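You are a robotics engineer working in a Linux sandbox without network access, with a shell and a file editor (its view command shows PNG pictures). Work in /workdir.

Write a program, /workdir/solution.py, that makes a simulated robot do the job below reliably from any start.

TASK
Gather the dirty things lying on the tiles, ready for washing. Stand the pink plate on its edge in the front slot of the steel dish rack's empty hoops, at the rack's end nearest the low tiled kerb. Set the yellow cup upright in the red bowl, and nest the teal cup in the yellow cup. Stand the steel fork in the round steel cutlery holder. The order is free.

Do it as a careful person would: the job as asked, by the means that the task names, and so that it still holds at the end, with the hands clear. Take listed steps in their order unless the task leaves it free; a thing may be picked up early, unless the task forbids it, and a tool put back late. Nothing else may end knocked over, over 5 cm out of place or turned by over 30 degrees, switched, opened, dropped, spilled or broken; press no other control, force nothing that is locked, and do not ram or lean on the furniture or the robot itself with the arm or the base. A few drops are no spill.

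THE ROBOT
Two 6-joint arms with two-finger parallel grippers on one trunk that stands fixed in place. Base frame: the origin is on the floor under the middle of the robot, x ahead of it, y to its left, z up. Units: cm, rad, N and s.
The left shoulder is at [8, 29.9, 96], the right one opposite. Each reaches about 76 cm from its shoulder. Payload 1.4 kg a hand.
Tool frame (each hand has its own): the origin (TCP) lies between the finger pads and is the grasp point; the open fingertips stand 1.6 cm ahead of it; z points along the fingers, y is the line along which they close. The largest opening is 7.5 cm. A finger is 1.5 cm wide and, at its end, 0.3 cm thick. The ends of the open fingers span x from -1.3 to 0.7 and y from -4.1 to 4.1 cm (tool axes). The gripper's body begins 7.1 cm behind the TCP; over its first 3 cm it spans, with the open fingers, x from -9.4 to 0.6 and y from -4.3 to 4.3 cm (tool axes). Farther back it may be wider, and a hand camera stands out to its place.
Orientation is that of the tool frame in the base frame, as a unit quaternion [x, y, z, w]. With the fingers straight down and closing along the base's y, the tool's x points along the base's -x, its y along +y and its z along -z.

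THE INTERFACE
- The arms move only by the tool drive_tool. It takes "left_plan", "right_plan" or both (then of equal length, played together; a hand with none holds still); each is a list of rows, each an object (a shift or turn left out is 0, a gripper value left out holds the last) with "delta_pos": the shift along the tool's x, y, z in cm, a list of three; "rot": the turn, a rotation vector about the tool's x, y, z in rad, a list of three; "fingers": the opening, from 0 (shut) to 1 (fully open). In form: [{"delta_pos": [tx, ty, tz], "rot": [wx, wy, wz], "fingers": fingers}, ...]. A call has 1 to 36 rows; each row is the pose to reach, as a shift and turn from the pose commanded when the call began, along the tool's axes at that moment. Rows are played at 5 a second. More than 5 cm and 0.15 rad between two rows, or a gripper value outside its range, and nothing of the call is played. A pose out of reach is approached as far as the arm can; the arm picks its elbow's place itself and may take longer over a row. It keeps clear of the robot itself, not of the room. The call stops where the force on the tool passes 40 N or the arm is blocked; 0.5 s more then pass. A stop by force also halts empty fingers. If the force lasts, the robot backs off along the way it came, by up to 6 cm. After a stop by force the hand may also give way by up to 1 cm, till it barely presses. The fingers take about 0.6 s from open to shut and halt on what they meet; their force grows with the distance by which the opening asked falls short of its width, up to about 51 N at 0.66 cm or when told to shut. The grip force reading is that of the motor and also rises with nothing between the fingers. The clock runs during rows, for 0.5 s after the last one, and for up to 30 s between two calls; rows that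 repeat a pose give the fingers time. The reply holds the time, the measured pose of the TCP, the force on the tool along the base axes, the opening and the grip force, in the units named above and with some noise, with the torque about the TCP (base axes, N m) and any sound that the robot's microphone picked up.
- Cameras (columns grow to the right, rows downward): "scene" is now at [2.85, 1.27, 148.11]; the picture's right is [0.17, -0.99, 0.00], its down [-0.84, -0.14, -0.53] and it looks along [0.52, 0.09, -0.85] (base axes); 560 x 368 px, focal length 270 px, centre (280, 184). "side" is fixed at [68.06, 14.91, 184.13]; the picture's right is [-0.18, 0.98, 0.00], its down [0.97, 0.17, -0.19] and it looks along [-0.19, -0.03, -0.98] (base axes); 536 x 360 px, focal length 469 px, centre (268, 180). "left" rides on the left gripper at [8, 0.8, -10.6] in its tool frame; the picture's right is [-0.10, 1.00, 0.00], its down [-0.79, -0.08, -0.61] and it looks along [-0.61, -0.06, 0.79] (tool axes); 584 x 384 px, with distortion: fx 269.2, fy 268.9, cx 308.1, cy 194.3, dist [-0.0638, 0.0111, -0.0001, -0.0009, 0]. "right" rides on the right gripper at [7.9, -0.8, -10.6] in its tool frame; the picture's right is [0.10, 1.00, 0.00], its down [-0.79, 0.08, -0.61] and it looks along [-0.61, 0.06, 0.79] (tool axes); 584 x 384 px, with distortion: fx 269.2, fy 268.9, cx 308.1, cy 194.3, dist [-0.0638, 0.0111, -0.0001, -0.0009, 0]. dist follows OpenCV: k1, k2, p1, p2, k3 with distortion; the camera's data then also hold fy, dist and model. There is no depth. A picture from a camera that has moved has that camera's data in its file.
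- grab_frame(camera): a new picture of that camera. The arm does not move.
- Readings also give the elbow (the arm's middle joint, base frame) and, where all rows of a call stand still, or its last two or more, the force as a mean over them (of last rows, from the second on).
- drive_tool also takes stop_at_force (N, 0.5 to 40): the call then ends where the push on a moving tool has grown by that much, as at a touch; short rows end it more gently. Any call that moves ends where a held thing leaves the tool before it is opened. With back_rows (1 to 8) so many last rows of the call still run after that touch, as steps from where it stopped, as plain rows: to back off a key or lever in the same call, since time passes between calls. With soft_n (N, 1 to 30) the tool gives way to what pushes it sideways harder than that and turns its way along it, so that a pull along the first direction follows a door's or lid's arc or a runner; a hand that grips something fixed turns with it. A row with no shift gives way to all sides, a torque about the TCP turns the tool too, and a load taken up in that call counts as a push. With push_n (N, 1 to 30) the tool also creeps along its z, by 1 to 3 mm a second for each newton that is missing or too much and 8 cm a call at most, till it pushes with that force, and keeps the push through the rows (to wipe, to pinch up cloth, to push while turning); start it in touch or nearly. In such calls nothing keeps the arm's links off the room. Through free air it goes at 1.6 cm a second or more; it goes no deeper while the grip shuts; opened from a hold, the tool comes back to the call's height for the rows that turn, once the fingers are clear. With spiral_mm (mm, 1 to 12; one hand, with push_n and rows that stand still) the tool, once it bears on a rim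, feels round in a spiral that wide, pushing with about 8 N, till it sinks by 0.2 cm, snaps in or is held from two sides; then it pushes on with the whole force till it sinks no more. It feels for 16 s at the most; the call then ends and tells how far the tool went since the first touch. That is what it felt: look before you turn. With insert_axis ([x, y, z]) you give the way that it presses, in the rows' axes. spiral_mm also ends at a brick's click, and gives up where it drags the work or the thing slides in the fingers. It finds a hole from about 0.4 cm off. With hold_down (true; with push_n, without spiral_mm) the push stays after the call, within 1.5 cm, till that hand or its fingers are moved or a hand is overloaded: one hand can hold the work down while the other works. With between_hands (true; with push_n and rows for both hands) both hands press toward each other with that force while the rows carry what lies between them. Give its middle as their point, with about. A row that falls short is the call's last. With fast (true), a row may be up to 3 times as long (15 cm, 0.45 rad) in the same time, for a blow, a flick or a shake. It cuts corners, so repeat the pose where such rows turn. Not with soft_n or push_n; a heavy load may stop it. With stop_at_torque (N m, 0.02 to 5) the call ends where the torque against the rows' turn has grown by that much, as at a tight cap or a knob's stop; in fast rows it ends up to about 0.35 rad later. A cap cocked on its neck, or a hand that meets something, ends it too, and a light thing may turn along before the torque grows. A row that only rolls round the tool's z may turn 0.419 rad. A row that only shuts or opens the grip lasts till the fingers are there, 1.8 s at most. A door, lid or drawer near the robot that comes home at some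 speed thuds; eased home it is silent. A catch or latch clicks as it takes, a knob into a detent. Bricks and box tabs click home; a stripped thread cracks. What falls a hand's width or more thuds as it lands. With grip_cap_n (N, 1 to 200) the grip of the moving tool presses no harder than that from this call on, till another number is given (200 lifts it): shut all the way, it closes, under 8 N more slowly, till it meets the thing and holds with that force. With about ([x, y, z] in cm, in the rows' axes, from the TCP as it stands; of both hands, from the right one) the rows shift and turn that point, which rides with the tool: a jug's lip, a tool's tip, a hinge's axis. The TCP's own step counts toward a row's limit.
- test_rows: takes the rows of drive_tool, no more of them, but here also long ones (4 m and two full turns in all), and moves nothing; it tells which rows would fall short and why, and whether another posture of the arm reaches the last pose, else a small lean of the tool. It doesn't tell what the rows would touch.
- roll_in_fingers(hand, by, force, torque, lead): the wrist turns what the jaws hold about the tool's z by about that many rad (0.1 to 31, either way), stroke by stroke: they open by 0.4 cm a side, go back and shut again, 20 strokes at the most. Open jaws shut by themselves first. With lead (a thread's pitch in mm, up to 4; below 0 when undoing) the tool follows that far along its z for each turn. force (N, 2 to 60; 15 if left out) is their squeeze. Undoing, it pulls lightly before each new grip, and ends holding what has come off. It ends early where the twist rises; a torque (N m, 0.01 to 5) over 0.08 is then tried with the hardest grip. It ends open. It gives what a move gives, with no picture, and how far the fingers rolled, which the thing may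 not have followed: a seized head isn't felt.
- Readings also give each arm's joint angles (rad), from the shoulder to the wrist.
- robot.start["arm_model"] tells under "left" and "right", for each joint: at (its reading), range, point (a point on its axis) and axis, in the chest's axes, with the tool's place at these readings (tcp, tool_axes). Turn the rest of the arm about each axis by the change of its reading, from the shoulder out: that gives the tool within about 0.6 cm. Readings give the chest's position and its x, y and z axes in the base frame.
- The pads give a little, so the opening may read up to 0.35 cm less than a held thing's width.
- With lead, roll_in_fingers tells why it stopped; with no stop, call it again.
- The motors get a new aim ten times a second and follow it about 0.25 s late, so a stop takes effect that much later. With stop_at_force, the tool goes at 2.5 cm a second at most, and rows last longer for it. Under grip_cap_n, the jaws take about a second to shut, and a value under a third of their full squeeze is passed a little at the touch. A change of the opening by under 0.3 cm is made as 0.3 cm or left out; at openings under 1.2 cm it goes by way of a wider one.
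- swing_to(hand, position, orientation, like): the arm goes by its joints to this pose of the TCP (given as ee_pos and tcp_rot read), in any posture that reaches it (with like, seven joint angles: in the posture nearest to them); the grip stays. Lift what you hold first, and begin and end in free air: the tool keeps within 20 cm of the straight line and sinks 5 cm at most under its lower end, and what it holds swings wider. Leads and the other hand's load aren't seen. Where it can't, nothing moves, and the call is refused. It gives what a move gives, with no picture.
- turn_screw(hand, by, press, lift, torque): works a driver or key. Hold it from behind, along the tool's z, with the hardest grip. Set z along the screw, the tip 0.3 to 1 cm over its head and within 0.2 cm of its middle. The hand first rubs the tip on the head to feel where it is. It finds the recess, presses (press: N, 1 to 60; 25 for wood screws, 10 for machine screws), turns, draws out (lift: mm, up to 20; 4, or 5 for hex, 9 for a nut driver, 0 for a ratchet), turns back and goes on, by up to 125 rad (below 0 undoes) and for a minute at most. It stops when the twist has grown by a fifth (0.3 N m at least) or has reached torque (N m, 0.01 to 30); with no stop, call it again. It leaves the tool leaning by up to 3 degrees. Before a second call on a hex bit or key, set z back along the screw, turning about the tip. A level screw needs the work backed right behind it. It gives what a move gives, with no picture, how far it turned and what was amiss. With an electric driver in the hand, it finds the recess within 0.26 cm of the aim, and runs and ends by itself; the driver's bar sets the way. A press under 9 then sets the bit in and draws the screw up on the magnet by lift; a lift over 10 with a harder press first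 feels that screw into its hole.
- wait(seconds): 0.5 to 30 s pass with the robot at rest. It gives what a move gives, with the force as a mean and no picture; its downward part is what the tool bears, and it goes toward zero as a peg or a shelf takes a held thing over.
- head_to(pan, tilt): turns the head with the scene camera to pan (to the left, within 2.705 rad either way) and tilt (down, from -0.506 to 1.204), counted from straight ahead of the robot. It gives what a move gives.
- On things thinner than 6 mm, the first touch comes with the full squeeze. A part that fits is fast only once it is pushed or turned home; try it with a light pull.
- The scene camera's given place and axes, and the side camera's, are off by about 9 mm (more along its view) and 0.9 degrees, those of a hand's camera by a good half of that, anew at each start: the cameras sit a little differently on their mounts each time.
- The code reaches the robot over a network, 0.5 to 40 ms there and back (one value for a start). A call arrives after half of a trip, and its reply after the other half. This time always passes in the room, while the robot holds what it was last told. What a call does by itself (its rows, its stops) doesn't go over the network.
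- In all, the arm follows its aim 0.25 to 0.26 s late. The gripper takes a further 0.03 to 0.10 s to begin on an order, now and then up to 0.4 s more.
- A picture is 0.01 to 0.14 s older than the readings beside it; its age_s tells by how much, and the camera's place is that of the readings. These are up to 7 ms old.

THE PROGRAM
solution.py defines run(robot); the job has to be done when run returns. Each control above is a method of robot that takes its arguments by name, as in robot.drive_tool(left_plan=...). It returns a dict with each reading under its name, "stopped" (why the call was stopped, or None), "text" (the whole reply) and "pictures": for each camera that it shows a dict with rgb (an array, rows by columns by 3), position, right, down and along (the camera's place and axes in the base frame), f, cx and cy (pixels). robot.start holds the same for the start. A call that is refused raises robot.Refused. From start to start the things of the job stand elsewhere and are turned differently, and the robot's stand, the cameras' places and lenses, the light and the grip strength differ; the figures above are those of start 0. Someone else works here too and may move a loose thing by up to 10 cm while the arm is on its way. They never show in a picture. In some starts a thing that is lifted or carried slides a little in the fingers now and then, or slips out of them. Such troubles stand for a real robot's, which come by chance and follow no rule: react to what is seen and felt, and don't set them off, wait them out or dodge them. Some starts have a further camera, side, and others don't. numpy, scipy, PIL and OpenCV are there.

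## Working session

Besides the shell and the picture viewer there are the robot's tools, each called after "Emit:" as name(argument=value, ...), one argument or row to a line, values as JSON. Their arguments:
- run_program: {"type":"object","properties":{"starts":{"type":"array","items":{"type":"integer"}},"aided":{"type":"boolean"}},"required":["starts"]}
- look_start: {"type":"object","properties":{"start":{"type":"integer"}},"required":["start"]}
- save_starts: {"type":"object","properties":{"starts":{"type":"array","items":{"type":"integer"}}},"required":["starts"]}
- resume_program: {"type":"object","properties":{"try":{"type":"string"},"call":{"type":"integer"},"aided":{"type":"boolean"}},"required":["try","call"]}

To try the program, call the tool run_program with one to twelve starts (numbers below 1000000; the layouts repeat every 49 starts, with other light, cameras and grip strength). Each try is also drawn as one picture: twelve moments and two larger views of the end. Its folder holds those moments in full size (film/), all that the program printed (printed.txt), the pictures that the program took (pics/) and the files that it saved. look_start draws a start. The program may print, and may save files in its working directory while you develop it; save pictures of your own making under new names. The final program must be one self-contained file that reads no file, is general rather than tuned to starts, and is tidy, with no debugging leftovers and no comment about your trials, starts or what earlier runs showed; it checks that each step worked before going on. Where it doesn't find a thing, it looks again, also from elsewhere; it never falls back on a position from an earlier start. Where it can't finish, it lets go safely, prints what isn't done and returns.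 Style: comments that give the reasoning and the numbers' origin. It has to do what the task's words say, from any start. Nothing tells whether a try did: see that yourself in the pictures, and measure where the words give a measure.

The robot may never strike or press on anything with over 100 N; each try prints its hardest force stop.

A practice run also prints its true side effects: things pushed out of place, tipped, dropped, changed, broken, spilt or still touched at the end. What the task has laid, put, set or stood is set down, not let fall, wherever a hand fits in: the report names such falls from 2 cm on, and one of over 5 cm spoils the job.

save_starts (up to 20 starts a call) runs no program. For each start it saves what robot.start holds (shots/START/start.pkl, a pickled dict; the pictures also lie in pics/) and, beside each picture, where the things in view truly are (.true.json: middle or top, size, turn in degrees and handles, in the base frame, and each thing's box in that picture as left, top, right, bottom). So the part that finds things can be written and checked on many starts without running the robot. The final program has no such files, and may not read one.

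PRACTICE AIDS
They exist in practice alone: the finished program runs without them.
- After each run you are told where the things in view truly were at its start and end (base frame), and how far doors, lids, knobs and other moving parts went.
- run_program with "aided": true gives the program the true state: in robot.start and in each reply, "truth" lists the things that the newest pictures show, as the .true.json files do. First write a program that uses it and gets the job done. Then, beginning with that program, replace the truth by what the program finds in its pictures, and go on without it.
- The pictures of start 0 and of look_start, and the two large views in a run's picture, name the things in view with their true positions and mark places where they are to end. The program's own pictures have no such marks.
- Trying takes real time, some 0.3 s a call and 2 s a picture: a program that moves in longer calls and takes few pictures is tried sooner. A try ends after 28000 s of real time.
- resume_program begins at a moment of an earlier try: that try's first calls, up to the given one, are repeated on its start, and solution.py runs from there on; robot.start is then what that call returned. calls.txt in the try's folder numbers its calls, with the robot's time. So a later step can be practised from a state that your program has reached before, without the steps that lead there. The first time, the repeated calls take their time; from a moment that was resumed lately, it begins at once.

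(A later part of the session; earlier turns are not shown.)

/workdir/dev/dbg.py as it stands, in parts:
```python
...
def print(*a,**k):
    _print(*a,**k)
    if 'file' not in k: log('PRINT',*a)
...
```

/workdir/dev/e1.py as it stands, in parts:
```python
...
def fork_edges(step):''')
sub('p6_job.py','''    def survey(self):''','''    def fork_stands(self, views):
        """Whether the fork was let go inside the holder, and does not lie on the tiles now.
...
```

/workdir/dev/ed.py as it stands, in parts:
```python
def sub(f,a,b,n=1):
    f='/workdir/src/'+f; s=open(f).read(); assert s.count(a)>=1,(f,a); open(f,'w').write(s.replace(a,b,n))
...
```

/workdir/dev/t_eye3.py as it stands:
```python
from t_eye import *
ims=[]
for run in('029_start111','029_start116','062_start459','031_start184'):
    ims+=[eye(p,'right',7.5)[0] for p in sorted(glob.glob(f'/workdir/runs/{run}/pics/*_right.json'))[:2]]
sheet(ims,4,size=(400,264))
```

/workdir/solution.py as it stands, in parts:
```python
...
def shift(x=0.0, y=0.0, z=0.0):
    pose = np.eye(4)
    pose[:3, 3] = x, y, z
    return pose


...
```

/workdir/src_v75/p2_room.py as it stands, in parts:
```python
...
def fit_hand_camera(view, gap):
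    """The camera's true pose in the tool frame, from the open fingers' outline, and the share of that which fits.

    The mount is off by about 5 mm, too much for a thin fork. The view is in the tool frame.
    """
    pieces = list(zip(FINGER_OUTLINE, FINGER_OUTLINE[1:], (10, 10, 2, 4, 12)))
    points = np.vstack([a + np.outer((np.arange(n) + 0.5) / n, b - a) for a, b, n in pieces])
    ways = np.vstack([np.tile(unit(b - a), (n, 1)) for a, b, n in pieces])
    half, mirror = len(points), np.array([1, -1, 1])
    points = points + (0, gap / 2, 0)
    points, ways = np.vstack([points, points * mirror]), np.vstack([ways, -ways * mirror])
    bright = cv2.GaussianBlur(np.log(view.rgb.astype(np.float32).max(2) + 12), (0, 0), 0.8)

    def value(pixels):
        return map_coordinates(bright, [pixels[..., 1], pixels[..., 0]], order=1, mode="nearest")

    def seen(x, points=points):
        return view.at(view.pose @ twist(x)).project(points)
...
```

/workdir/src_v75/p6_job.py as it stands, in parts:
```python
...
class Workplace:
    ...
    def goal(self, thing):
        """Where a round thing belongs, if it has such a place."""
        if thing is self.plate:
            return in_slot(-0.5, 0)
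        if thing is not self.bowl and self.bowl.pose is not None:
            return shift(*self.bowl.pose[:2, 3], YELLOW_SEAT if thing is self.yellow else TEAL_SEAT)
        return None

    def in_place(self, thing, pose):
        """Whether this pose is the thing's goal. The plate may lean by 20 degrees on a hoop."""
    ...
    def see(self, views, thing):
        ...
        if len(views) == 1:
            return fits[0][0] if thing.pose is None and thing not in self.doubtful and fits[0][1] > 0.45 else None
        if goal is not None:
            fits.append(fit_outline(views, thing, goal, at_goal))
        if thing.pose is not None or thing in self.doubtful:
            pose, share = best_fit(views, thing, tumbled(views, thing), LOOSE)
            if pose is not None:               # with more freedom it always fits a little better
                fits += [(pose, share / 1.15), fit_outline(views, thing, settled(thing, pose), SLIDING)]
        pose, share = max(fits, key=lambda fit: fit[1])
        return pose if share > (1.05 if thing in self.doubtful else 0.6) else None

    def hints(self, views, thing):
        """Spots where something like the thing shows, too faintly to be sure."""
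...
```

View /workdir/m0.png

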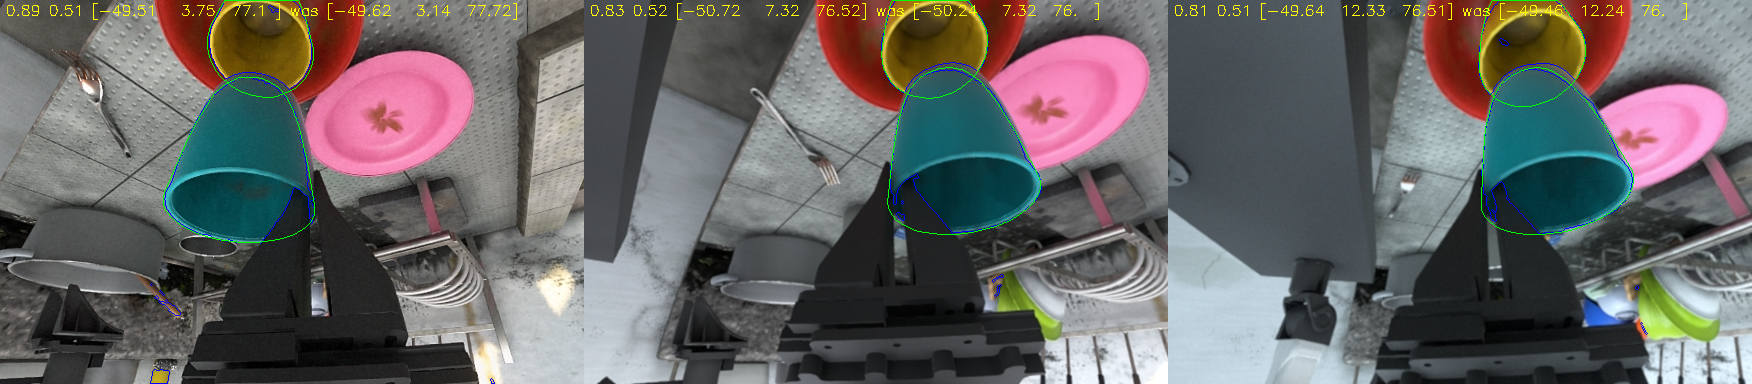

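```bash
cd /workdir && grep -h "yellow cup (.*PLACED" runs/0[2-7]*/log.txt | sort -u | grep -v "76.0\], 0, 0" | head -30;  grep -h "teal cup (.*PLACED" runs/0[2-7]*/log.txt | sort -u | grep -v "80.5\], 0, 0" | head
```

```text
     yellow cup ([-48.4, 15.2, 76.0], -2, 0) PLACED
     yellow cup ([-48.4, 7.6, 76.0], 1, 0) PLACED
     yellow cup ([-48.5, 15.9, 76.0], -1, 0) PLACED
     yellow cup ([-48.6, 1.1, 76.0], -5, 0) PLACED
     yellow cup ([-48.6, 10.2, 76.0], -6, 0) PLACED
     yellow cup ([-48.6, 7.0, 76.0], 4, 0) PLACED
     yellow cup ([-48.7, 10.0, 76.0], -7, 0) PLACED
     yellow cup ([-48.7, 7.8, 76.0], 4, 0) PLACED
     yellow cup ([-48.8, 4.0, 76.0], -4, 0) PLACED
     yellow cup ([-48.8, 7.6, 76.0], 2, 0) PLACED
     yellow cup ([-48.9, 10.0, 76.0], 5, 0) PLACED
     yellow cup ([-48.9, 12.5, 76.0], 7, 0) PLACED
     yellow cup ([-48.9, 3.4, 76.0], -2, 0) PLACED
     yellow cup ([-49.0, 12.2, 76.0], -2, 0) PLACED
     yellow cup ([-49.0, 13.3, 75.0], 1, 0) PLACED
     yellow cup ([-49.0, 13.3, 75.0], 8, 0) PLACED
     yellow cup ([-49.0, 3.7, 76.0], 5, 0) PLACED
     yellow cup ([-49.1, 11.6, 76.0], 8, 0) PLACED
     yellow cup ([-49.1, 12.2, 76.0], 1, 0) PLACED
     yellow cup ([-49.2, 2.5, 76.0], -4, 0) PLACED
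     yellow cup ([-49.3, 12.1, 76.0], -1, 0) PLACED
     yellow cup ([-49.3, 12.2, 76.0], -9, 0) PLACED
     yellow cup ([-49.3, 12.6, 76.0], 4, 0) PLACED
     yellow cup ([-49.3, 3.8, 76.0], 3, 0) PLACED
     yellow cup ([-49.3, 8.4, 76.0], 1, 0) PLACED
     yellow cup ([-49.5, 12.2, 76.0], 1, 0) PLACED
     yellow cup ([-49.6, 3.1, 77.7], 95, 0) PLACED
     yellow cup ([-49.7, 0.1, 76.0], -2, 0) PLACED
     yellow cup ([-49.7, 0.1, 76.0], -5, 0) PLACED
     yellow cup ([-49.7, 0.5, 76.0], -1, 0) PLACED
     teal cup ([-47.5, 8.1, 80.5], 3, 0) PLACED
     teal cup ([-47.6, 10.9, 80.5], -4, 0) PLACED
     teal cup ([-47.6, 15.7, 80.5], -1, 0) PLACED
     teal cup ([-47.6, 15.7, 80.5], -10, 0) PLACED
     teal cup ([-47.6, 15.7, 80.5], 1, 0) PLACED
     teal cup ([-47.6, 15.7, 80.5], 2, 0) PLACED
     teal cup ([-47.6, 8.1, 80.5], -2, 0) PLACED
     teal cup ([-47.6, 8.1, 80.5], -4, 0) PLACED
     teal cup ([-47.6, 8.1, 80.5], 4, 0) PLACED
     teal cup ([-47.9, 10.4, 80.5], -3, 0) PLACED
```

```bash
cd /workdir/dev && python3 - <<'E'
from ed import *
sub('p6_job.py','''        pose, share = max(fits, key=lambda fit: fit[1])
        return pose if share > (1.05''','''        pose, share = max(fits, key=lambda fit: fit[1])
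        if self.in_place(thing, pose) and pose[2, 2] > 0.99:         # upright in its place, a cup's height is known
            pose = shift(*pose[:2, 3], goal[2, 3])
        return pose if share > (1.05''')
E
cd .. && dev/build.sh && awk 'length>120' solution.py
```

```text
2108 solution.py
```

Emit:
run_program(
  starts=[716027,503744,889577,615853,295283,953753,762258,598555,771850,957374,374187,602531],
)

```text
start 716027: the program ran to its end; ended at 241 s after 134 calls; force stops 0; side effects: none; picture: runs/077_start716027/film.png
truly, at the start (base frame, cm): pink plate middle [50.8, 6.3, 76.7], turned -97.0 degrees; left front plate slot top [76.1, -1.2, 84.5], turned -97.0 degrees; yellow cup middle [46.8, -13.5, 79.0], turned -99.0 degrees; dirty bowl top [28.6, 16.3, 76.0], turned 145.0 degrees; teal cup middle [36.1, -8.4, 79.0], turned -107.0 degrees; dirty cup top [46.8, -13.5, 75.6], turned -99.0 degrees; fork middle [20.5, -18.4, 76.1], turned 79.0 degrees; spoon holder top [42.3, -26.3, 75.4], turned -8.0 degrees; red bowl middle [28.6, 16.3, 78.2], turned 145.0 degrees; steel spoon holder middle [42.3, -26.3, 80.8], turned -8.0 degrees
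truly, at the end (base frame, cm): pink plate middle [77.3, -1.5, 94.4], turned 62.0 degrees; left front plate slot top [76.1, -1.2, 84.5], turned -97.0 degrees; yellow cup middle [28.4, 17.6, 80.0], turned 5.0 degrees; dirty bowl top [28.6, 16.3, 76.0], turned 145.0 degrees; teal cup middle [28.4, 17.6, 84.5], turned -72.0 degrees; dirty cup top [28.4, 17.6, 76.6], turned 5.0 degrees; fork middle [43.5, -24.9, 83.3], turned -127.0 degrees; big wash pot middle [33.0, -59.3, 81.3], turned -110.0 degrees; steel wok turner middle [42.3, -56.6, 85.1], turned -164.0 degrees; steel spoon holder middle [42.4, -26.2, 80.8], turned -8.0 degrees; red bowl middle [28.6, 16.3, 78.2], turned 145.0 degrees; white soap tub middle [29.3, -88.5, 107.6], turned 11.0 degrees
All four things are in their places.

start 503744: the program ran to its end; ended at 212 s after 122 calls; force stops 0; side effects: none; picture: runs/077_start503744/film.png
truly, at the start (base frame, cm): pink plate middle [53.4, 16.7, 76.7], turned 89.0 degrees; left front plate slot top [80.6, 11.0, 84.5], turned -89.0 degrees; yellow cup middle [51.7, -0.2, 79.0], turned -162.0 degrees; dirty bowl top [30.3, 21.8, 76.0], turned -155.0 degrees; teal cup middle [34.1, -1.1, 79.0], turned -62.0 degrees; dirty cup top [51.7, -0.2, 75.6], turned -162.0 degrees; fork middle [31.8, -20.1, 76.1], turned -141.0 degrees; spoon holder top [51.2, -20.0, 75.4], turned 171.0 degrees; steel spoon holder middle [51.2, -20.0, 80.8], turned 171.0 degrees; steel wok turner middle [54.4, -48.4, 85.1], turned -157.0 degrees; big wash pot middle [45.6, -52.3, 81.3], turned -102.0 degrees; blue scouring sponge middle [65.1, -20.4, 75.9]; red bowl middle [30.3, 21.8, 78.2], turned -155.0 degrees; small white bowl middle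 [80.9, -14.6, 92.6], turned 12.0 degrees
truly, at the end (base frame, cm): pink plate middle [81.9, 10.9, 94.5], turned -98.0 degrees; left front plate slot top [80.6, 11.0, 84.5], turned -89.0 degrees; yellow cup middle [30.8, 22.3, 80.0], turned -73.0 degrees; dirty bowl top [30.3, 21.8, 76.0], turned -155.0 degrees; teal cup middle [30.8, 22.2, 84.9], turned -4.0 degrees; dirty cup top [30.8, 22.3, 76.6], turned -73.0 degrees; fork middle [53.1, -20.3, 83.3], turned 179.0 degrees; spoon holder top [51.2, -20.0, 75.4], turned 171.0 degrees; big wash pot middle [45.6, -52.3, 81.3], turned -102.0 degrees; steel wok turner middle [54.4, -48.4, 85.1], turned -157.0 degrees; red bowl middle [30.3, 21.8, 78.2], turned -155.0 degrees; white soap tub middle [45.8, -81.7, 107.6], turned 19.0 degrees
truly, parts that move: blue tap lever turns from 0 (shut) to 90 (open) degrees: 0 at the start, 0 to 0 on the way, 0 at the end
All four things are in their places.

start 889577: the program ran to its end; ended at 167 s after 102 calls; force stops 0; side effects: none; picture: runs/077_start889577/film.png
truly, at the start (base frame, cm): pink plate middle [54.0, -10.3, 76.7], turned 87.0 degrees; left front plate slot top [80.8, -14.3, 84.5], turned -87.0 degrees; yellow cup middle [56.9, -28.7, 79.0], turned -87.0 degrees; dirty bowl top [30.9, -8.4, 76.0], turned 14.0 degrees; teal cup middle [47.8, -31.1, 79.0], turned -2.0 degrees; dirty cup top [56.9, -28.7, 75.6], turned -87.0 degrees; fork middle [30.4, -32.1, 76.1], turned 115.0 degrees; spoon holder top [52.3, -49.5, 75.4], turned 69.0 degrees; steel spoon holder middle [52.3, -49.5, 80.8], turned 69.0 degrees; red bowl middle [30.9, -8.4, 78.2], turned 14.0 degrees
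truly, at the end (base frame, cm): pink plate middle [82.0, -14.4, 94.4], turned -143.0 degrees; left front plate slot top [80.8, -14.3, 84.5], turned -87.0 degrees; yellow cup middle [30.9, -8.1, 80.0], turned -117.0 degrees; dirty bowl top [30.9, -8.4, 76.0], turned 14.0 degrees; teal cup middle [30.9, -8.1, 84.7], turned 66.0 degrees; dirty cup top [30.9, -8.1, 76.6], turned -117.0 degrees; fork middle [54.2, -49.1, 83.4], turned -176.0 degrees; spoon holder top [52.4, -49.5, 75.4], turned 69.0 degrees
truly, parts that move: blue tap lever turns from 0 (shut) to 90 (open) degrees: 0 at the start, 0 to 0 on the way, 0 at the end
All four things are in their places.

start 615853: the program ran to its end; ended at 206 s after 111 calls; force stops 0; side effects: none; picture: runs/077_start615853/film.png
truly, at the start (base frame, cm): pink plate middle [56.6, 32.1, 76.7], turned 176.0 degrees; left front plate slot top [81.8, 24.8, 84.5], turned -88.0 degrees; yellow cup middle [57.7, 10.7, 79.0], turned -88.0 degrees; dirty bowl top [29.8, 31.8, 76.0], turned -2.0 degrees; teal cup middle [43.4, 12.5, 79.0], turned -107.0 degrees; dirty cup top [57.7, 10.7, 75.6], turned -88.0 degrees; fork middle [31.2, -10.1, 76.1], turned 53.0 degrees; spoon holder top [52.6, -4.5, 75.4], turned 115.0 degrees; big wash pot middle [48.1, -39.3, 81.3], turned -101.0 degrees; steel wok turner middle [56.9, -35.2, 85.1], turned -156.0 degrees; red bowl middle [29.8, 31.8, 78.2], turned -2.0 degrees; steel spoon holder middle [52.6, -4.5, 80.8], turned 115.0 degrees; blue scouring sponge middle [67.0, -6.9, 75.9]; white soap tub middle [48.9, -68.7, 107.6], turned 20.0 degrees
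truly, at the end (base frame, cm): pink plate middle [83.1, 24.6, 94.4], turned -63.0 degrees; left front plate slot top [81.8, 24.8, 84.5], turned -88.0 degrees; yellow cup middle [30.0, 32.2, 80.0], turned 29.0 degrees; dirty bowl top [29.8, 31.8, 76.0], turned -2.0 degrees; teal cup middle [30.0, 32.2, 84.5], turned -48.0 degrees; dirty cup top [30.0, 32.2, 76.6], turned 29.0 degrees; fork middle [54.3, -4.3, 83.3], turned -178.0 degrees; spoon holder top [52.5, -4.5, 75.4], turned 115.0 degrees; red bowl middle [29.8, 31.8, 78.2], turned -2.0 degrees; white soap tub middle [48.9, -68.7, 107.6], turned 20.0 degrees; big wash pot middle [48.1, -39.3, 81.3], turned -101.0 degrees
truly, parts that move: blue tap lever turns from 0 (shut) to 90 (open) degrees: 0 at the start, 0 to 0 on the way, 0 at the end
All four things are in their places.

start 295283: the program ran to its end; ended at 220 s after 116 calls; force stops 0; side effects: none; picture: runs/077_start295283/film.png
truly, at the start (base frame, cm): pink plate middle [55.3, 28.4, 76.7], turned -6.0 degrees; left front plate slot top [82.1, 23.1, 84.5], turned -83.0 degrees; yellow cup middle [59.2, 7.1, 79.0], turned -83.0 degrees; dirty bowl top [32.2, 24.4, 76.0], turned -89.0 degrees; teal cup middle [46.0, 1.1, 79.0], turned 94.0 degrees; dirty cup top [59.2, 7.1, 75.6], turned -83.0 degrees; fork middle [34.9, 0.9, 76.1], turned -92.0 degrees; big wash pot middle [53.9, -43.5, 81.3], turned -96.0 degrees; steel wok turner middle [62.2, -38.7, 85.1], turned -151.0 degrees; steel spoon holder middle [55.4, -13.4, 80.8], turned 166.0 degrees; red bowl middle [32.2, 24.4, 78.2], turned -89.0 degrees; blue scouring sponge middle [70.0, -9.7, 75.9]
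truly, at the end (base frame, cm): pink plate middle [83.2, 22.9, 94.6], turned 114.0 degrees; left front plate slot top [82.1, 23.1, 84.5], turned -83.0 degrees; yellow cup middle [32.7, 25.5, 80.0], turned -135.0 degrees; dirty bowl top [32.2, 24.4, 76.0], turned -89.0 degrees; teal cup middle [32.7, 25.5, 84.5], turned 45.0 degrees; dirty cup top [32.7, 25.5, 76.6], turned -135.0 degrees; fork middle [57.2, -13.9, 83.3], turned 162.0 degrees; red bowl middle [32.2, 24.4, 78.2], turned -89.0 degrees
truly, parts that move: blue tap lever turns from 0 (shut) to 90 (open) degrees: 0 at the start, 0 to 0 on the way, 0 at the end
All four things are in their places.

start 953753: the program ran to its end; ended at 240 s after 123 calls; force stops 0; side effects: none; picture: runs/077_start953753/film.png
truly, at the start (base frame, cm): pink plate middle [45.5, 28.6, 76.7], turned -46.0 degrees; left front plate slot top [71.6, 44.0, 84.5], turned -46.0 degrees; yellow cup middle [58.0, 15.6, 79.0], turned -59.0 degrees; dirty bowl top [29.8, 13.3, 76.0], turned 38.0 degrees; teal cup middle [50.4, 8.7, 79.0], turned -134.0 degrees; dirty cup top [58.0, 15.6, 75.6], turned -59.0 degrees; fork middle [55.1, -12.3, 76.1], turned -75.0 degrees; spoon holder top [71.3, 1.8, 75.4], turned 138.0 degrees; red bowl middle [29.8, 13.3, 78.2], turned 38.0 degrees
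truly, at the end (base frame, cm): pink plate middle [72.6, 44.8, 94.5], turned -70.0 degrees; left front plate slot top [71.6, 44.0, 84.5], turned -46.0 degrees; yellow cup middle [29.4, 13.7, 80.0], turned -143.0 degrees; dirty bowl top [29.8, 13.3, 76.0], turned 38.0 degrees; teal cup middle [29.4, 13.7, 84.5], turned -143.0 degrees; dirty cup top [29.4, 13.7, 76.6], turned -143.0 degrees; fork middle [73.1, 1.2, 83.3], turned 166.0 degrees; spoon holder top [71.4, 1.8, 75.4], turned 138.0 degrees
All four things are in their places.

start 762258: the program ran to its end; ended at 228 s after 116 calls; force stops 0; side effects: none; picture: runs/077_start762258/film.png
truly, at the start (base frame, cm): pink plate middle [52.8, 25.3, 76.7], turned -97.0 degrees; left front plate slot top [79.4, 19.2, 84.5], turned -90.0 degrees; yellow cup middle [50.4, 7.8, 79.0], turned 97.0 degrees; dirty bowl top [27.8, 23.9, 76.0], turned 91.0 degrees; teal cup middle [41.0, 8.1, 79.0], turned 89.0 degrees; dirty cup top [50.4, 7.8, 75.6], turned 97.0 degrees; fork middle [31.8, -13.1, 76.1], turned 33.0 degrees; spoon holder top [48.6, -5.3, 75.4], turned -16.0 degrees; steel wok turner middle [52.2, -39.7, 85.1], turned -158.0 degrees; big wash pot middle [43.4, -43.5, 81.3], turned -103.0 degrees; steel spoon holder middle [48.6, -5.3, 80.8], turned -16.0 degrees; blue scouring sponge middle [63.4, -11.9, 75.9]; red bowl middle [27.8, 23.9, 78.2], turned 91.0 degrees; old pipe offcut middle [75.0, -53.4, 74.8], turned -90.0 degrees
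truly, at the end (base frame, cm): pink plate middle [80.7, 19.1, 94.6], turned 105.0 degrees; left front plate slot top [79.4, 19.2, 84.5], turned -90.0 degrees; yellow cup middle [27.7, 24.8, 80.0], turned 66.0 degrees; dirty bowl top [27.8, 23.9, 76.0], turned 91.0 degrees; teal cup middle [27.7, 24.8, 85.0], turned -178.0 degrees; dirty cup top [27.7, 24.8, 76.6], turned 66.0 degrees; fork middle [49.1, -7.1, 83.3], turned 100.0 degrees; spoon holder top [48.6, -5.3, 75.4], turned -16.0 degrees; red bowl middle [27.8, 23.9, 78.2], turned 91.0 degrees; big wash pot middle [43.4, -43.5, 81.3], turned -103.0 degrees; white soap tub middle [43.1, -72.9, 107.6], turned 18.0 degrees; steel wok turner middle [52.2, -39.7, 85.1], turned -158.0 degrees
All four things are in their places.

start 598555: the program ran to its end; ended at 192 s after 106 calls; force stops 0; side effects: none; picture: runs/077_start598555/film.png
truly, at the start (base frame, cm): pink plate middle [55.8, 20.2, 76.7], turned 96.0 degrees; left front plate slot top [81.7, 18.0, 84.5], turned -84.0 degrees; yellow cup middle [58.7, 2.2, 79.0], turned -84.0 degrees; dirty bowl top [31.2, 6.0, 76.0], turned 7.0 degrees; teal cup middle [46.1, -0.4, 79.0], turned 20.0 degrees; dirty cup top [58.7, 2.2, 75.6], turned -84.0 degrees; fork middle [36.3, -21.5, 76.1], turned -44.0 degrees; spoon holder top [54.0, -10.4, 75.4], turned -84.0 degrees; big wash pot middle [52.8, -48.3, 81.3], turned -97.0 degrees; steel wok turner middle [61.2, -43.6, 85.1], turned -151.0 degrees; steel spoon holder middle [54.0, -10.4, 80.8], turned -84.0 degrees; blue scouring sponge middle [69.3, -14.7, 75.9]; red bowl middle [31.2, 6.0, 78.2], turned 7.0 degrees; blue tap lever middle [44.6, -60.2, 120.2], turned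 to 0.0 degrees (shut 0.0, open 90.0)
truly, at the end (base frame, cm): pink plate middle [83.0, 18.0, 94.4], turned -59.0 degrees; left front plate slot top [81.7, 18.0, 84.5], turned -84.0 degrees; yellow cup middle [31.5, 6.1, 80.0], turned -90.0 degrees; dirty bowl top [31.2, 6.0, 76.0], turned 7.0 degrees; teal cup middle [31.5, 6.1, 84.5], turned 12.0 degrees; dirty cup top [31.5, 6.1, 76.6], turned -90.0 degrees; fork middle [55.9, -10.1, 83.3], turned -174.0 degrees; spoon holder top [54.1, -10.4, 75.4], turned -84.0 degrees; steel spoon holder middle [54.1, -10.4, 80.8], turned -84.0 degrees; red bowl middle [31.2, 6.0, 78.2], turned 7.0 degrees; big wash pot middle [52.8, -48.3, 81.3], turned -97.0 degrees; steel wok turner middle [61.2, -43.6, 85.1], turned -151.0 degrees
truly, parts that move: blue tap lever turns from 0 (shut) to 90 (open) degrees: 0 at the start, 0 to 0 on the way, 0 at the end
All four things are in their places.

start 771850: the program ran to its end; ended at 173 s after 112 calls; force stops 0; side effects: none; picture: runs/077_start771850/film.png
truly, at the start (base frame, cm): pink plate middle [54.7, -17.8, 76.7], turned 102.0 degrees; left front plate slot top [83.0, -26.8, 84.5], turned -92.0 degrees; yellow cup middle [58.0, -39.1, 79.0], turned -92.0 degrees; dirty bowl top [32.0, -12.3, 76.0], turned -98.0 degrees; teal cup middle [48.1, -42.1, 79.0], turned 76.0 degrees; dirty cup top [58.0, -39.1, 75.6], turned -92.0 degrees; fork middle [30.3, -51.7, 76.1], turned 110.0 degrees; spoon holder top [50.8, -62.5, 75.4], turned -154.0 degrees; red bowl middle [32.0, -12.3, 78.2], turned -98.0 degrees; sponge middle [50.4, 56.2, 76.6]
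truly, at the end (base frame, cm): pink plate middle [84.2, -27.1, 94.4], turned -113.0 degrees; left front plate slot top [83.0, -26.8, 84.5], turned -92.0 degrees; yellow cup middle [32.4, -12.0, 80.0], turned -127.0 degrees; dirty bowl top [32.0, -12.3, 76.0], turned -98.0 degrees; teal cup middle [32.4, -12.0, 84.9], turned 141.0 degrees; dirty cup top [32.4, -12.0, 76.6], turned -127.0 degrees; fork middle [52.5, -63.2, 83.3], turned 159.0 degrees; spoon holder top [50.9, -62.5, 75.4], turned -154.0 degrees; sponge middle [50.4, 56.2, 76.6]
truly, parts that move: blue tap lever turns from 0 (shut) to 90 (open) degrees: 0 at the start, 0 to 0 on the way, 0 at the end
All four things are in their places.

start 957374: the program ran to its end; ended at 315 s after 148 calls; force stops 0; side effects: none; picture: runs/077_start957374/film.png
truly, at the start (base frame, cm): pink plate middle [44.6, 38.9, 76.7], turned -45.0 degrees; left front plate slot top [70.2, 55.1, 84.5], turned -45.0 degrees; yellow cup middle [60.8, 25.8, 79.0], turned -49.0 degrees; dirty bowl top [32.4, 21.3, 76.0], turned 137.0 degrees; teal cup middle [51.1, 20.0, 79.0], turned 149.0 degrees; dirty cup top [60.8, 25.8, 75.6], turned -49.0 degrees; fork middle [59.7, -0.6, 76.1], turned -150.0 degrees; spoon holder top [66.6, 15.7, 75.4], turned -45.0 degrees; red bowl middle [32.4, 21.3, 78.2], turned 137.0 degrees
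truly, at the end (base frame, cm): pink plate middle [71.1, 55.9, 94.4], turned -165.0 degrees; left front plate slot top [70.2, 55.1, 84.5], turned -45.0 degrees; yellow cup middle [32.5, 21.0, 80.0], turned -168.0 degrees; dirty bowl top [32.4, 21.3, 76.0], turned 137.0 degrees; teal cup middle [32.5, 21.0, 84.8], turned 147.0 degrees; dirty cup top [32.5, 21.0, 76.6], turned -168.0 degrees; fork middle [68.4, 15.1, 83.3], turned 167.0 degrees; spoon holder top [66.6, 15.7, 75.4], turned -45.0 degrees; red bowl middle [32.4, 21.3, 78.2], turned 137.0 degrees
All four things are in their places.

start 374187: the program ran to its end; ended at 220 s after 117 calls; force stops 0; side effects: none; picture: runs/077_start374187/film.png
truly, at the start (base frame, cm): pink plate middle [49.3, 25.8, 76.7], turned -87.0 degrees; left front plate slot top [78.2, 21.1, 84.5], turned -86.0 degrees; yellow cup middle [54.7, 6.2, 79.0], turned -86.0 degrees; dirty bowl top [25.8, 27.7, 76.0], turned 101.0 degrees; teal cup middle [44.8, 3.4, 79.0], turned 156.0 degrees; dirty cup top [54.7, 6.2, 75.6], turned -86.0 degrees; fork middle [26.7, -1.2, 76.1], turned 90.0 degrees; spoon holder top [50.6, -10.8, 75.4], turned -99.0 degrees; steel wok turner middle [55.6, -39.7, 85.1], turned -153.0 degrees; big wash pot middle [47.0, -44.1, 81.3], turned -99.0 degrees; steel spoon holder middle [50.6, -10.8, 80.8], turned -99.0 degrees; red bowl middle [25.8, 27.7, 78.2], turned 101.0 degrees; blue scouring sponge middle [64.6, -11.1, 75.9]
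truly, at the end (base frame, cm): pink plate middle [79.4, 20.9, 94.5], turned 73.0 degrees; left front plate slot top [78.2, 21.1, 84.5], turned -86.0 degrees; yellow cup middle [25.9, 27.6, 80.0], turned -153.0 degrees; dirty bowl top [25.8, 27.7, 76.0], turned 101.0 degrees; teal cup middle [25.9, 27.6, 84.5], turned -102.0 degrees; dirty cup top [25.9, 27.6, 76.6], turned -153.0 degrees; fork middle [52.0, -12.1, 83.3], turned 126.0 degrees; spoon holder top [50.6, -10.8, 75.4], turned -99.0 degrees; red bowl middle [25.8, 27.7, 78.2], turned 101.0 degrees; big wash pot middle [47.0, -44.1, 81.3], turned -99.0 degrees; white soap tub middle [48.9, -73.5, 107.6], turned 22.0 degrees
fork: the fingers missed the fork
All four things are in their places.

start 602531: the program ran to its end; ended at 224 s after 123 calls; force stops 0; side effects: none; picture: runs/077_start602531/film.png
truly, at the start (base frame, cm): pink plate middle [50.8, 9.1, 76.7], turned 95.0 degrees; left front plate slot top [79.3, 7.0, 84.5], turned -84.0 degrees; yellow cup middle [56.2, -8.7, 79.0], turned -84.0 degrees; dirty bowl top [26.9, 13.7, 76.0], turned 82.0 degrees; teal cup middle [45.3, -8.2, 79.0], turned 1.0 degrees; dirty cup top [56.2, -8.7, 75.6], turned -84.0 degrees; fork middle [30.8, -22.9, 76.1], turned 96.0 degrees; spoon holder top [51.5, -21.2, 75.4], turned -84.0 degrees; steel spoon holder middle [51.5, -21.2, 80.8], turned -84.0 degrees; red bowl middle [26.9, 13.7, 78.2], turned 82.0 degrees; blue scouring sponge middle [66.7, -25.6, 75.9]; steel wok turner middle [58.5, -54.5, 85.1], turned -152.0 degrees; big wash pot middle [50.0, -59.2, 81.3], turned -97.0 degrees; small white bowl middle [81.8, -18.5, 92.6], turned 17.0 degrees
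truly, at the end (base frame, cm): pink plate middle [80.5, 6.9, 94.4], turned 77.0 degrees; left front plate slot top [79.3, 7.0, 84.5], turned -84.0 degrees; yellow cup middle [27.0, 15.0, 80.0], turned -7.0 degrees; dirty bowl top [26.9, 13.7, 76.0], turned 82.0 degrees; teal cup middle [27.0, 15.0, 84.5], turned 19.0 degrees; dirty cup top [27.0, 15.0, 76.6], turned -7.0 degrees; fork middle [53.3, -21.1, 83.3], turned -175.0 degrees; spoon holder top [51.5, -21.2, 75.4], turned -84.0 degrees; big wash pot middle [50.0, -59.2, 81.3], turned -97.0 degrees
truly, parts that move: blue tap lever turns from 0 (shut) to 90 (open) degrees: 0 at the start, 0 to 0 on the way, 0 at the end
All four things are in their places.
```

```bash
cd /workdir && ls runs | tail -3 && cmp solution.py runs/077_start602531/solution.py && echo same_as_077 && cat src/p[0-9]*.py | cmp - solution.py && echo same_as_src; [ -d src_v77 ] || cp -r src src_v77; cp solution.py solution_v77.py; diff solution_v72.py solution.py; grep -n -i -E "open\(|pickle|truth|start [0-9]|trial|earlier run|debug|TODO|imwrite|np\.save" solution.py; sed -n 1,32p solution.py
```

```text
077_start889577
077_start953753
077_start957374
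same_as_077
same_as_src
362c362
<     """The camera's true pose in the tool frame, from the outline of the open fingers.
---
>     """The camera's true pose in the tool frame, from the open fingers' outline, and the share of that which fits.
384c384
<     # First slide each dark outline over the picture, then settle on the edges themselves.
---
>     # First try every shift of the mount, mm by mm, for a dark outline; then settle on the edges themselves.
386,392c386,390
<     pixels, normals = seen(x), outward(x)
<     slides = np.array(list(itertools.product(range(-36, 37), repeat=2)), float)
<     for finger in (slice(0, half), slice(half, None)):
<         slid = pixels[finger] + slides[:, None]
<         contrast = value(slid + 3 * normals[finger]) - value(slid - 3 * normals[finger])
<         pixels[finger] = slid[np.clip(contrast, -0.3, 0.5).mean(1).argmax()]
<     x[:3] = least_squares(lambda t: (seen(np.r_[t, 0, 0, 0]) - pixels).ravel(), x[:3]).x
---
>     shifts = np.array(list(itertools.product(range(-15, 16), repeat=3))) / 10
>     slope = jacobian(lambda x: seen(x).ravel(), x)[:, :3]
>     pixels, normals = seen(x) + (shifts @ slope.T).reshape(len(shifts), -1, 2), outward(x)
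>     contrast = value(pixels + 3 * normals) - value(pixels - 3 * normals)
>     x[:3] = shifts[np.clip(contrast, -0.3, 0.5).mean(1).argmax()]
402c400
<     return view.pose @ twist(x)
---
>     return view.pose @ twist(x), np.mean(clear & (np.abs(((seen(x) - edges) * normals).sum(1)) < 1))
875c873
<         self.eye = fit_hand_camera(view.at(self.stated_eye), self.gap)
---
>         self.eye, self.eye_share = fit_hand_camera(view.at(self.stated_eye), self.gap)
908a907,915
>     def check_eye(self, view):
>         """Fingers seen against something dark place the camera badly; a clearer picture replaces that fit."""
>         if self.eye_share < 0.7 and self.gap > FULL_GAP - 0.5:       # 0.8 is usual over the tiles
>             eye, share = fit_hand_camera(view.at(self.stated_eye), self.gap)
>             if share > self.eye_share:
>                 if apart(inverse(eye), inverse(self.eye))[0] > 0.2:  # what was learnt with it is off as well
>                     self.doubt = np.diag(ARM_ERRORS ** 2)
>                 self.eye, self.eye_share = eye, share
> 
915a923
>         self.check_eye(view)
1388a1397,1398
>         if self.in_place(thing, pose) and pose[2, 2] > 0.99:         # upright in its place, a cup's height is known
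>             pose = shift(*pose[:2, 3], goal[2, 3])
1731a1742,1746
>     def hems_in_yellow(self, cup, pose):
>         """Whether the teal cup at this pose is within a hand's width of a yellow cup that has yet to be taken."""
>         return (cup is self.teal and pose is not None and self.yellow not in self.placed
>                 and math.dist(carry(pose, cup.middle), carry(self.yellow.pose, cup.middle)) < 17)
> 
1740c1755,1756
<             later = least(self.cup_options(cup, standing, puts))[0] if self.has_room(cup, standing) else math.inf
---
>             free = self.has_room(cup, standing) and not self.hems_in_yellow(cup, standing)
>             later = least(self.cup_options(cup, standing, puts))[0] if free else math.inf
1755c1771
<         # Slanted toward the mouth, the jaws' slide would meet the rim unless it is on the foot's side.
---
>         # Slanted far toward the mouth, the jaws' slide would meet the rim unless it is on the foot's side.
1757c1773
<                   for slant in (-55, -45, -35, -15, 0, 15, 30, 45, 60) if slant >= 0 or facing > 0]
---
>                   for slant in (-55, -45, -35, -15, 0, 15, 30, 45, 60) if slant >= -15 or facing > 0]
1802a1819,1822
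>         # The other things make room by going to their places, but the teal cup has to be set aside.
>         if (best[0] == math.inf and self.hems_in_yellow(self.teal, self.teal.pose)
>                 and self.move_cup(self.teal, puts, AWKWARD)):
>             return
1946,1950c1966,1976
<         if arm.lower(self.fork.pose @ grip.hold, press=0.6) > 0.9:
<             raise Trouble("the fingertips do not get down to the tiles")
<         if not self.close(arm, grip):
<             raise Trouble("the fingers missed the fork")
<         self.lift(arm, self.fork, grip)
---
>         for deeper in (0, 0.4, 0.8):
>             above = arm.lower(shift(z=-deeper) @ self.fork.pose @ grip.hold, press=0.6)
>             if above > 0.9:
>                 raise Trouble("the fingertips do not get down to the tiles")
>             if self.close(arm, grip):
>                 self.lift(arm, self.fork, grip)
>                 return
>             if above > -0.1:                   # the tiles did stop the fingertips, so deeper is no use
>                 break
>             arm.fingers(grip.opening)
>         raise Trouble("the fingers missed the fork")
2055c2081
<         attempts = dict.fromkeys(steps, 0)
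---
>         attempts = dict.fromkeys(steps, 0)     # one that fails counts twice
2062c2088
<             ready = [thing for thing in undone if thing.pose is not None and attempts[thing] < 8
---
>             ready = [thing for thing in undone if thing.pose is not None and attempts[thing] < 18
2066c2092
<             thing = min(ready, key=lambda thing: attempts[thing] // 3)   # doing the others may make room
---
>             thing = min(ready, key=lambda thing: attempts[thing] // 6)   # doing the others may make room
2071a2098
>                 attempts[thing] += 1
"""Gathers the dirty things: the cups into the bowl, the plate into the rack, the fork into the holder.

The tile joints and the rack's hoops fix a frame of the room, and every picture is registered
against the joints. That also corrects the arms, whose readings are some degrees off. Dishes are
found by colour and outline, steel things by their shape. For each step, the grips of both arms are
ranked by how far they stay from obstacles and from the joints' ends; a thing that lies too
awkwardly for any of them is first brought to a better spot. After each step everything is looked
for afresh, which checks the step and takes care of what was moved or has slipped.
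"""
import copy
import itertools
import math

import cv2
import numpy as np
from scipy.ndimage import gaussian_filter1d, map_coordinates
from scipy.optimize import least_squares
from scipy.sparse.csgraph import dijkstra
from scipy.spatial.transform import Rotation


class Trouble(Exception):
    """A step did not work out; the message says what was seen or felt."""


# --------------------------------------------------------------------------------------------
# Geometry. Poses are 4 x 4 matrices, lengths are in cm.
# --------------------------------------------------------------------------------------------
DEG = math.pi / 180
UP = np.array([0.0, 0.0, 1.0])
```

```bash
cd /workdir/dev && python3 - <<'E'
from ed import *
sub('p2_room.py','''    half, mirror = len(points), np.array([1, -1, 1])
''','''    mirror = np.array([1, -1, 1])
''')
E
cd .. && dev/build.sh && awk 'length>120' solution.py; sed -n 361,400p solution.py | grep -n half; python3 - <<'E'
import ast,collections,re
src=open('/workdir/solution.py').read(); t=ast.parse(src)
for f in ast.walk(t):
    if isinstance(f,ast.FunctionDef):
        st={n.id for n in ast.walk(f) if isinstance(n,ast.Name) and isinstance(n.ctx,ast.Store)}|{a.arg for a in f.args.args}
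        ld={n.id for n in ast.walk(f) if isinstance(n,ast.Name) and isinstance(n.ctx,ast.Load)}
        if st-ld-{'_','self'}: print('unused local',f.name,st-ld-{'_','self'})
        if len(re.findall(r'\b'+f.name+r'\b',src))<2: print('unused def',f.name)
for n in t.body:
    if isinstance(n,ast.Assign):
        for m in ast.walk(n.targets[0]):
            if isinstance(m,ast.Name) and len(re.findall(r'\b'+m.id+r'\b',src))<2: print('unused const',m.id)
E
cd dev && OMP_NUM_THREADS=1 timeout 100 python3 t_eye3.py && echo ok
```

```text
2108 solution.py
unused local search_holder {'score'}
ok
```

```bash
cd /workdir && grep -n "def search_holder" -A34 solution.py
```

```text
573:def search_holder(view, dishes):
574-    """Finds the holder by its rim, a thin bright ring; returns its pose and a score up to 1.
575-
576-    Only the edges' directions count, not their strength, so dim light does no harm.
577-    """
578-    cell = 0.2
579-    xs, ys = np.arange(COUNTER_EDGE - 3, -11, cell), np.arange(-57, 30, cell)
580-    points = grid(xs, ys, HOLDER_TOP)
581-    grey = np.where(np.max([dish.coloured(view) for dish in dishes], 0), np.nan, view.grey)
582-    plan, sight = view.sample(grey, points), view.pose[:3, 3] - points
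583-    plan[sight[..., 2] < 0.5 * np.linalg.norm(sight, axis=-1)] = np.nan      # too flat a view
584-    slope = np.nan_to_num(np.stack(np.gradient(cv2.GaussianBlur(plan, (5, 5), 0.8), cell), -1))
585-    strength = np.linalg.norm(slope, axis=-1) + 1e-6
586-
587-    def moved(image, offset):
588-        move = np.array([[1, 0, -offset[1] / cell], [0, 1, -offset[0] / cell]])
589-        return cv2.warpAffine(image, move, image.shape[::-1])
590-
591-    radii = HOLDER_RIM * np.array([0.96, 1, 1.04])           # from close by, a small error in height shows
592-    scores = np.zeros((len(radii), *plan.shape))
593-    for way in circle(1, count=32)[:, :2]:
594-        rising = (slope @ way / strength) ** 15 * strength / (strength + 0.2)
595-        for score, radius in zip(scores, radii):
596-            score += 2 * moved(rising, way * (radius - 0.25))
597-            score -= np.minimum(moved(rising, way * (radius + 0.25)), 0)
598-    _, i, j = np.unravel_index(scores.argmax(), scores.shape)
599-    return shift(xs[i], ys[j], TILES), scores.max() / (3 * 32)
600-
601-
602-# The fork's frame: origin on the tiles under its middle, x toward the tines.
603-FORK_X = (-9.7, -8.5, -5.0, -1.0, 1.0, 2.0, 3.0, 4.0, 5.0, 6.0, 7.5, 9.7)
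604-FORK_HEIGHT = (0.35, 0.2, 0.5, 1.0, 1.15, 1.0, 0.75, 0.45, 0.2, 0.25, 0.6, 2.0)
605-FORK_WIDTH = (0.9, 1.0, 0.92, 0.55, 0.46, 0.95, 1.85, 2.45, 2.5, 2.42, 2.36, 2.22)
606-
607-
```

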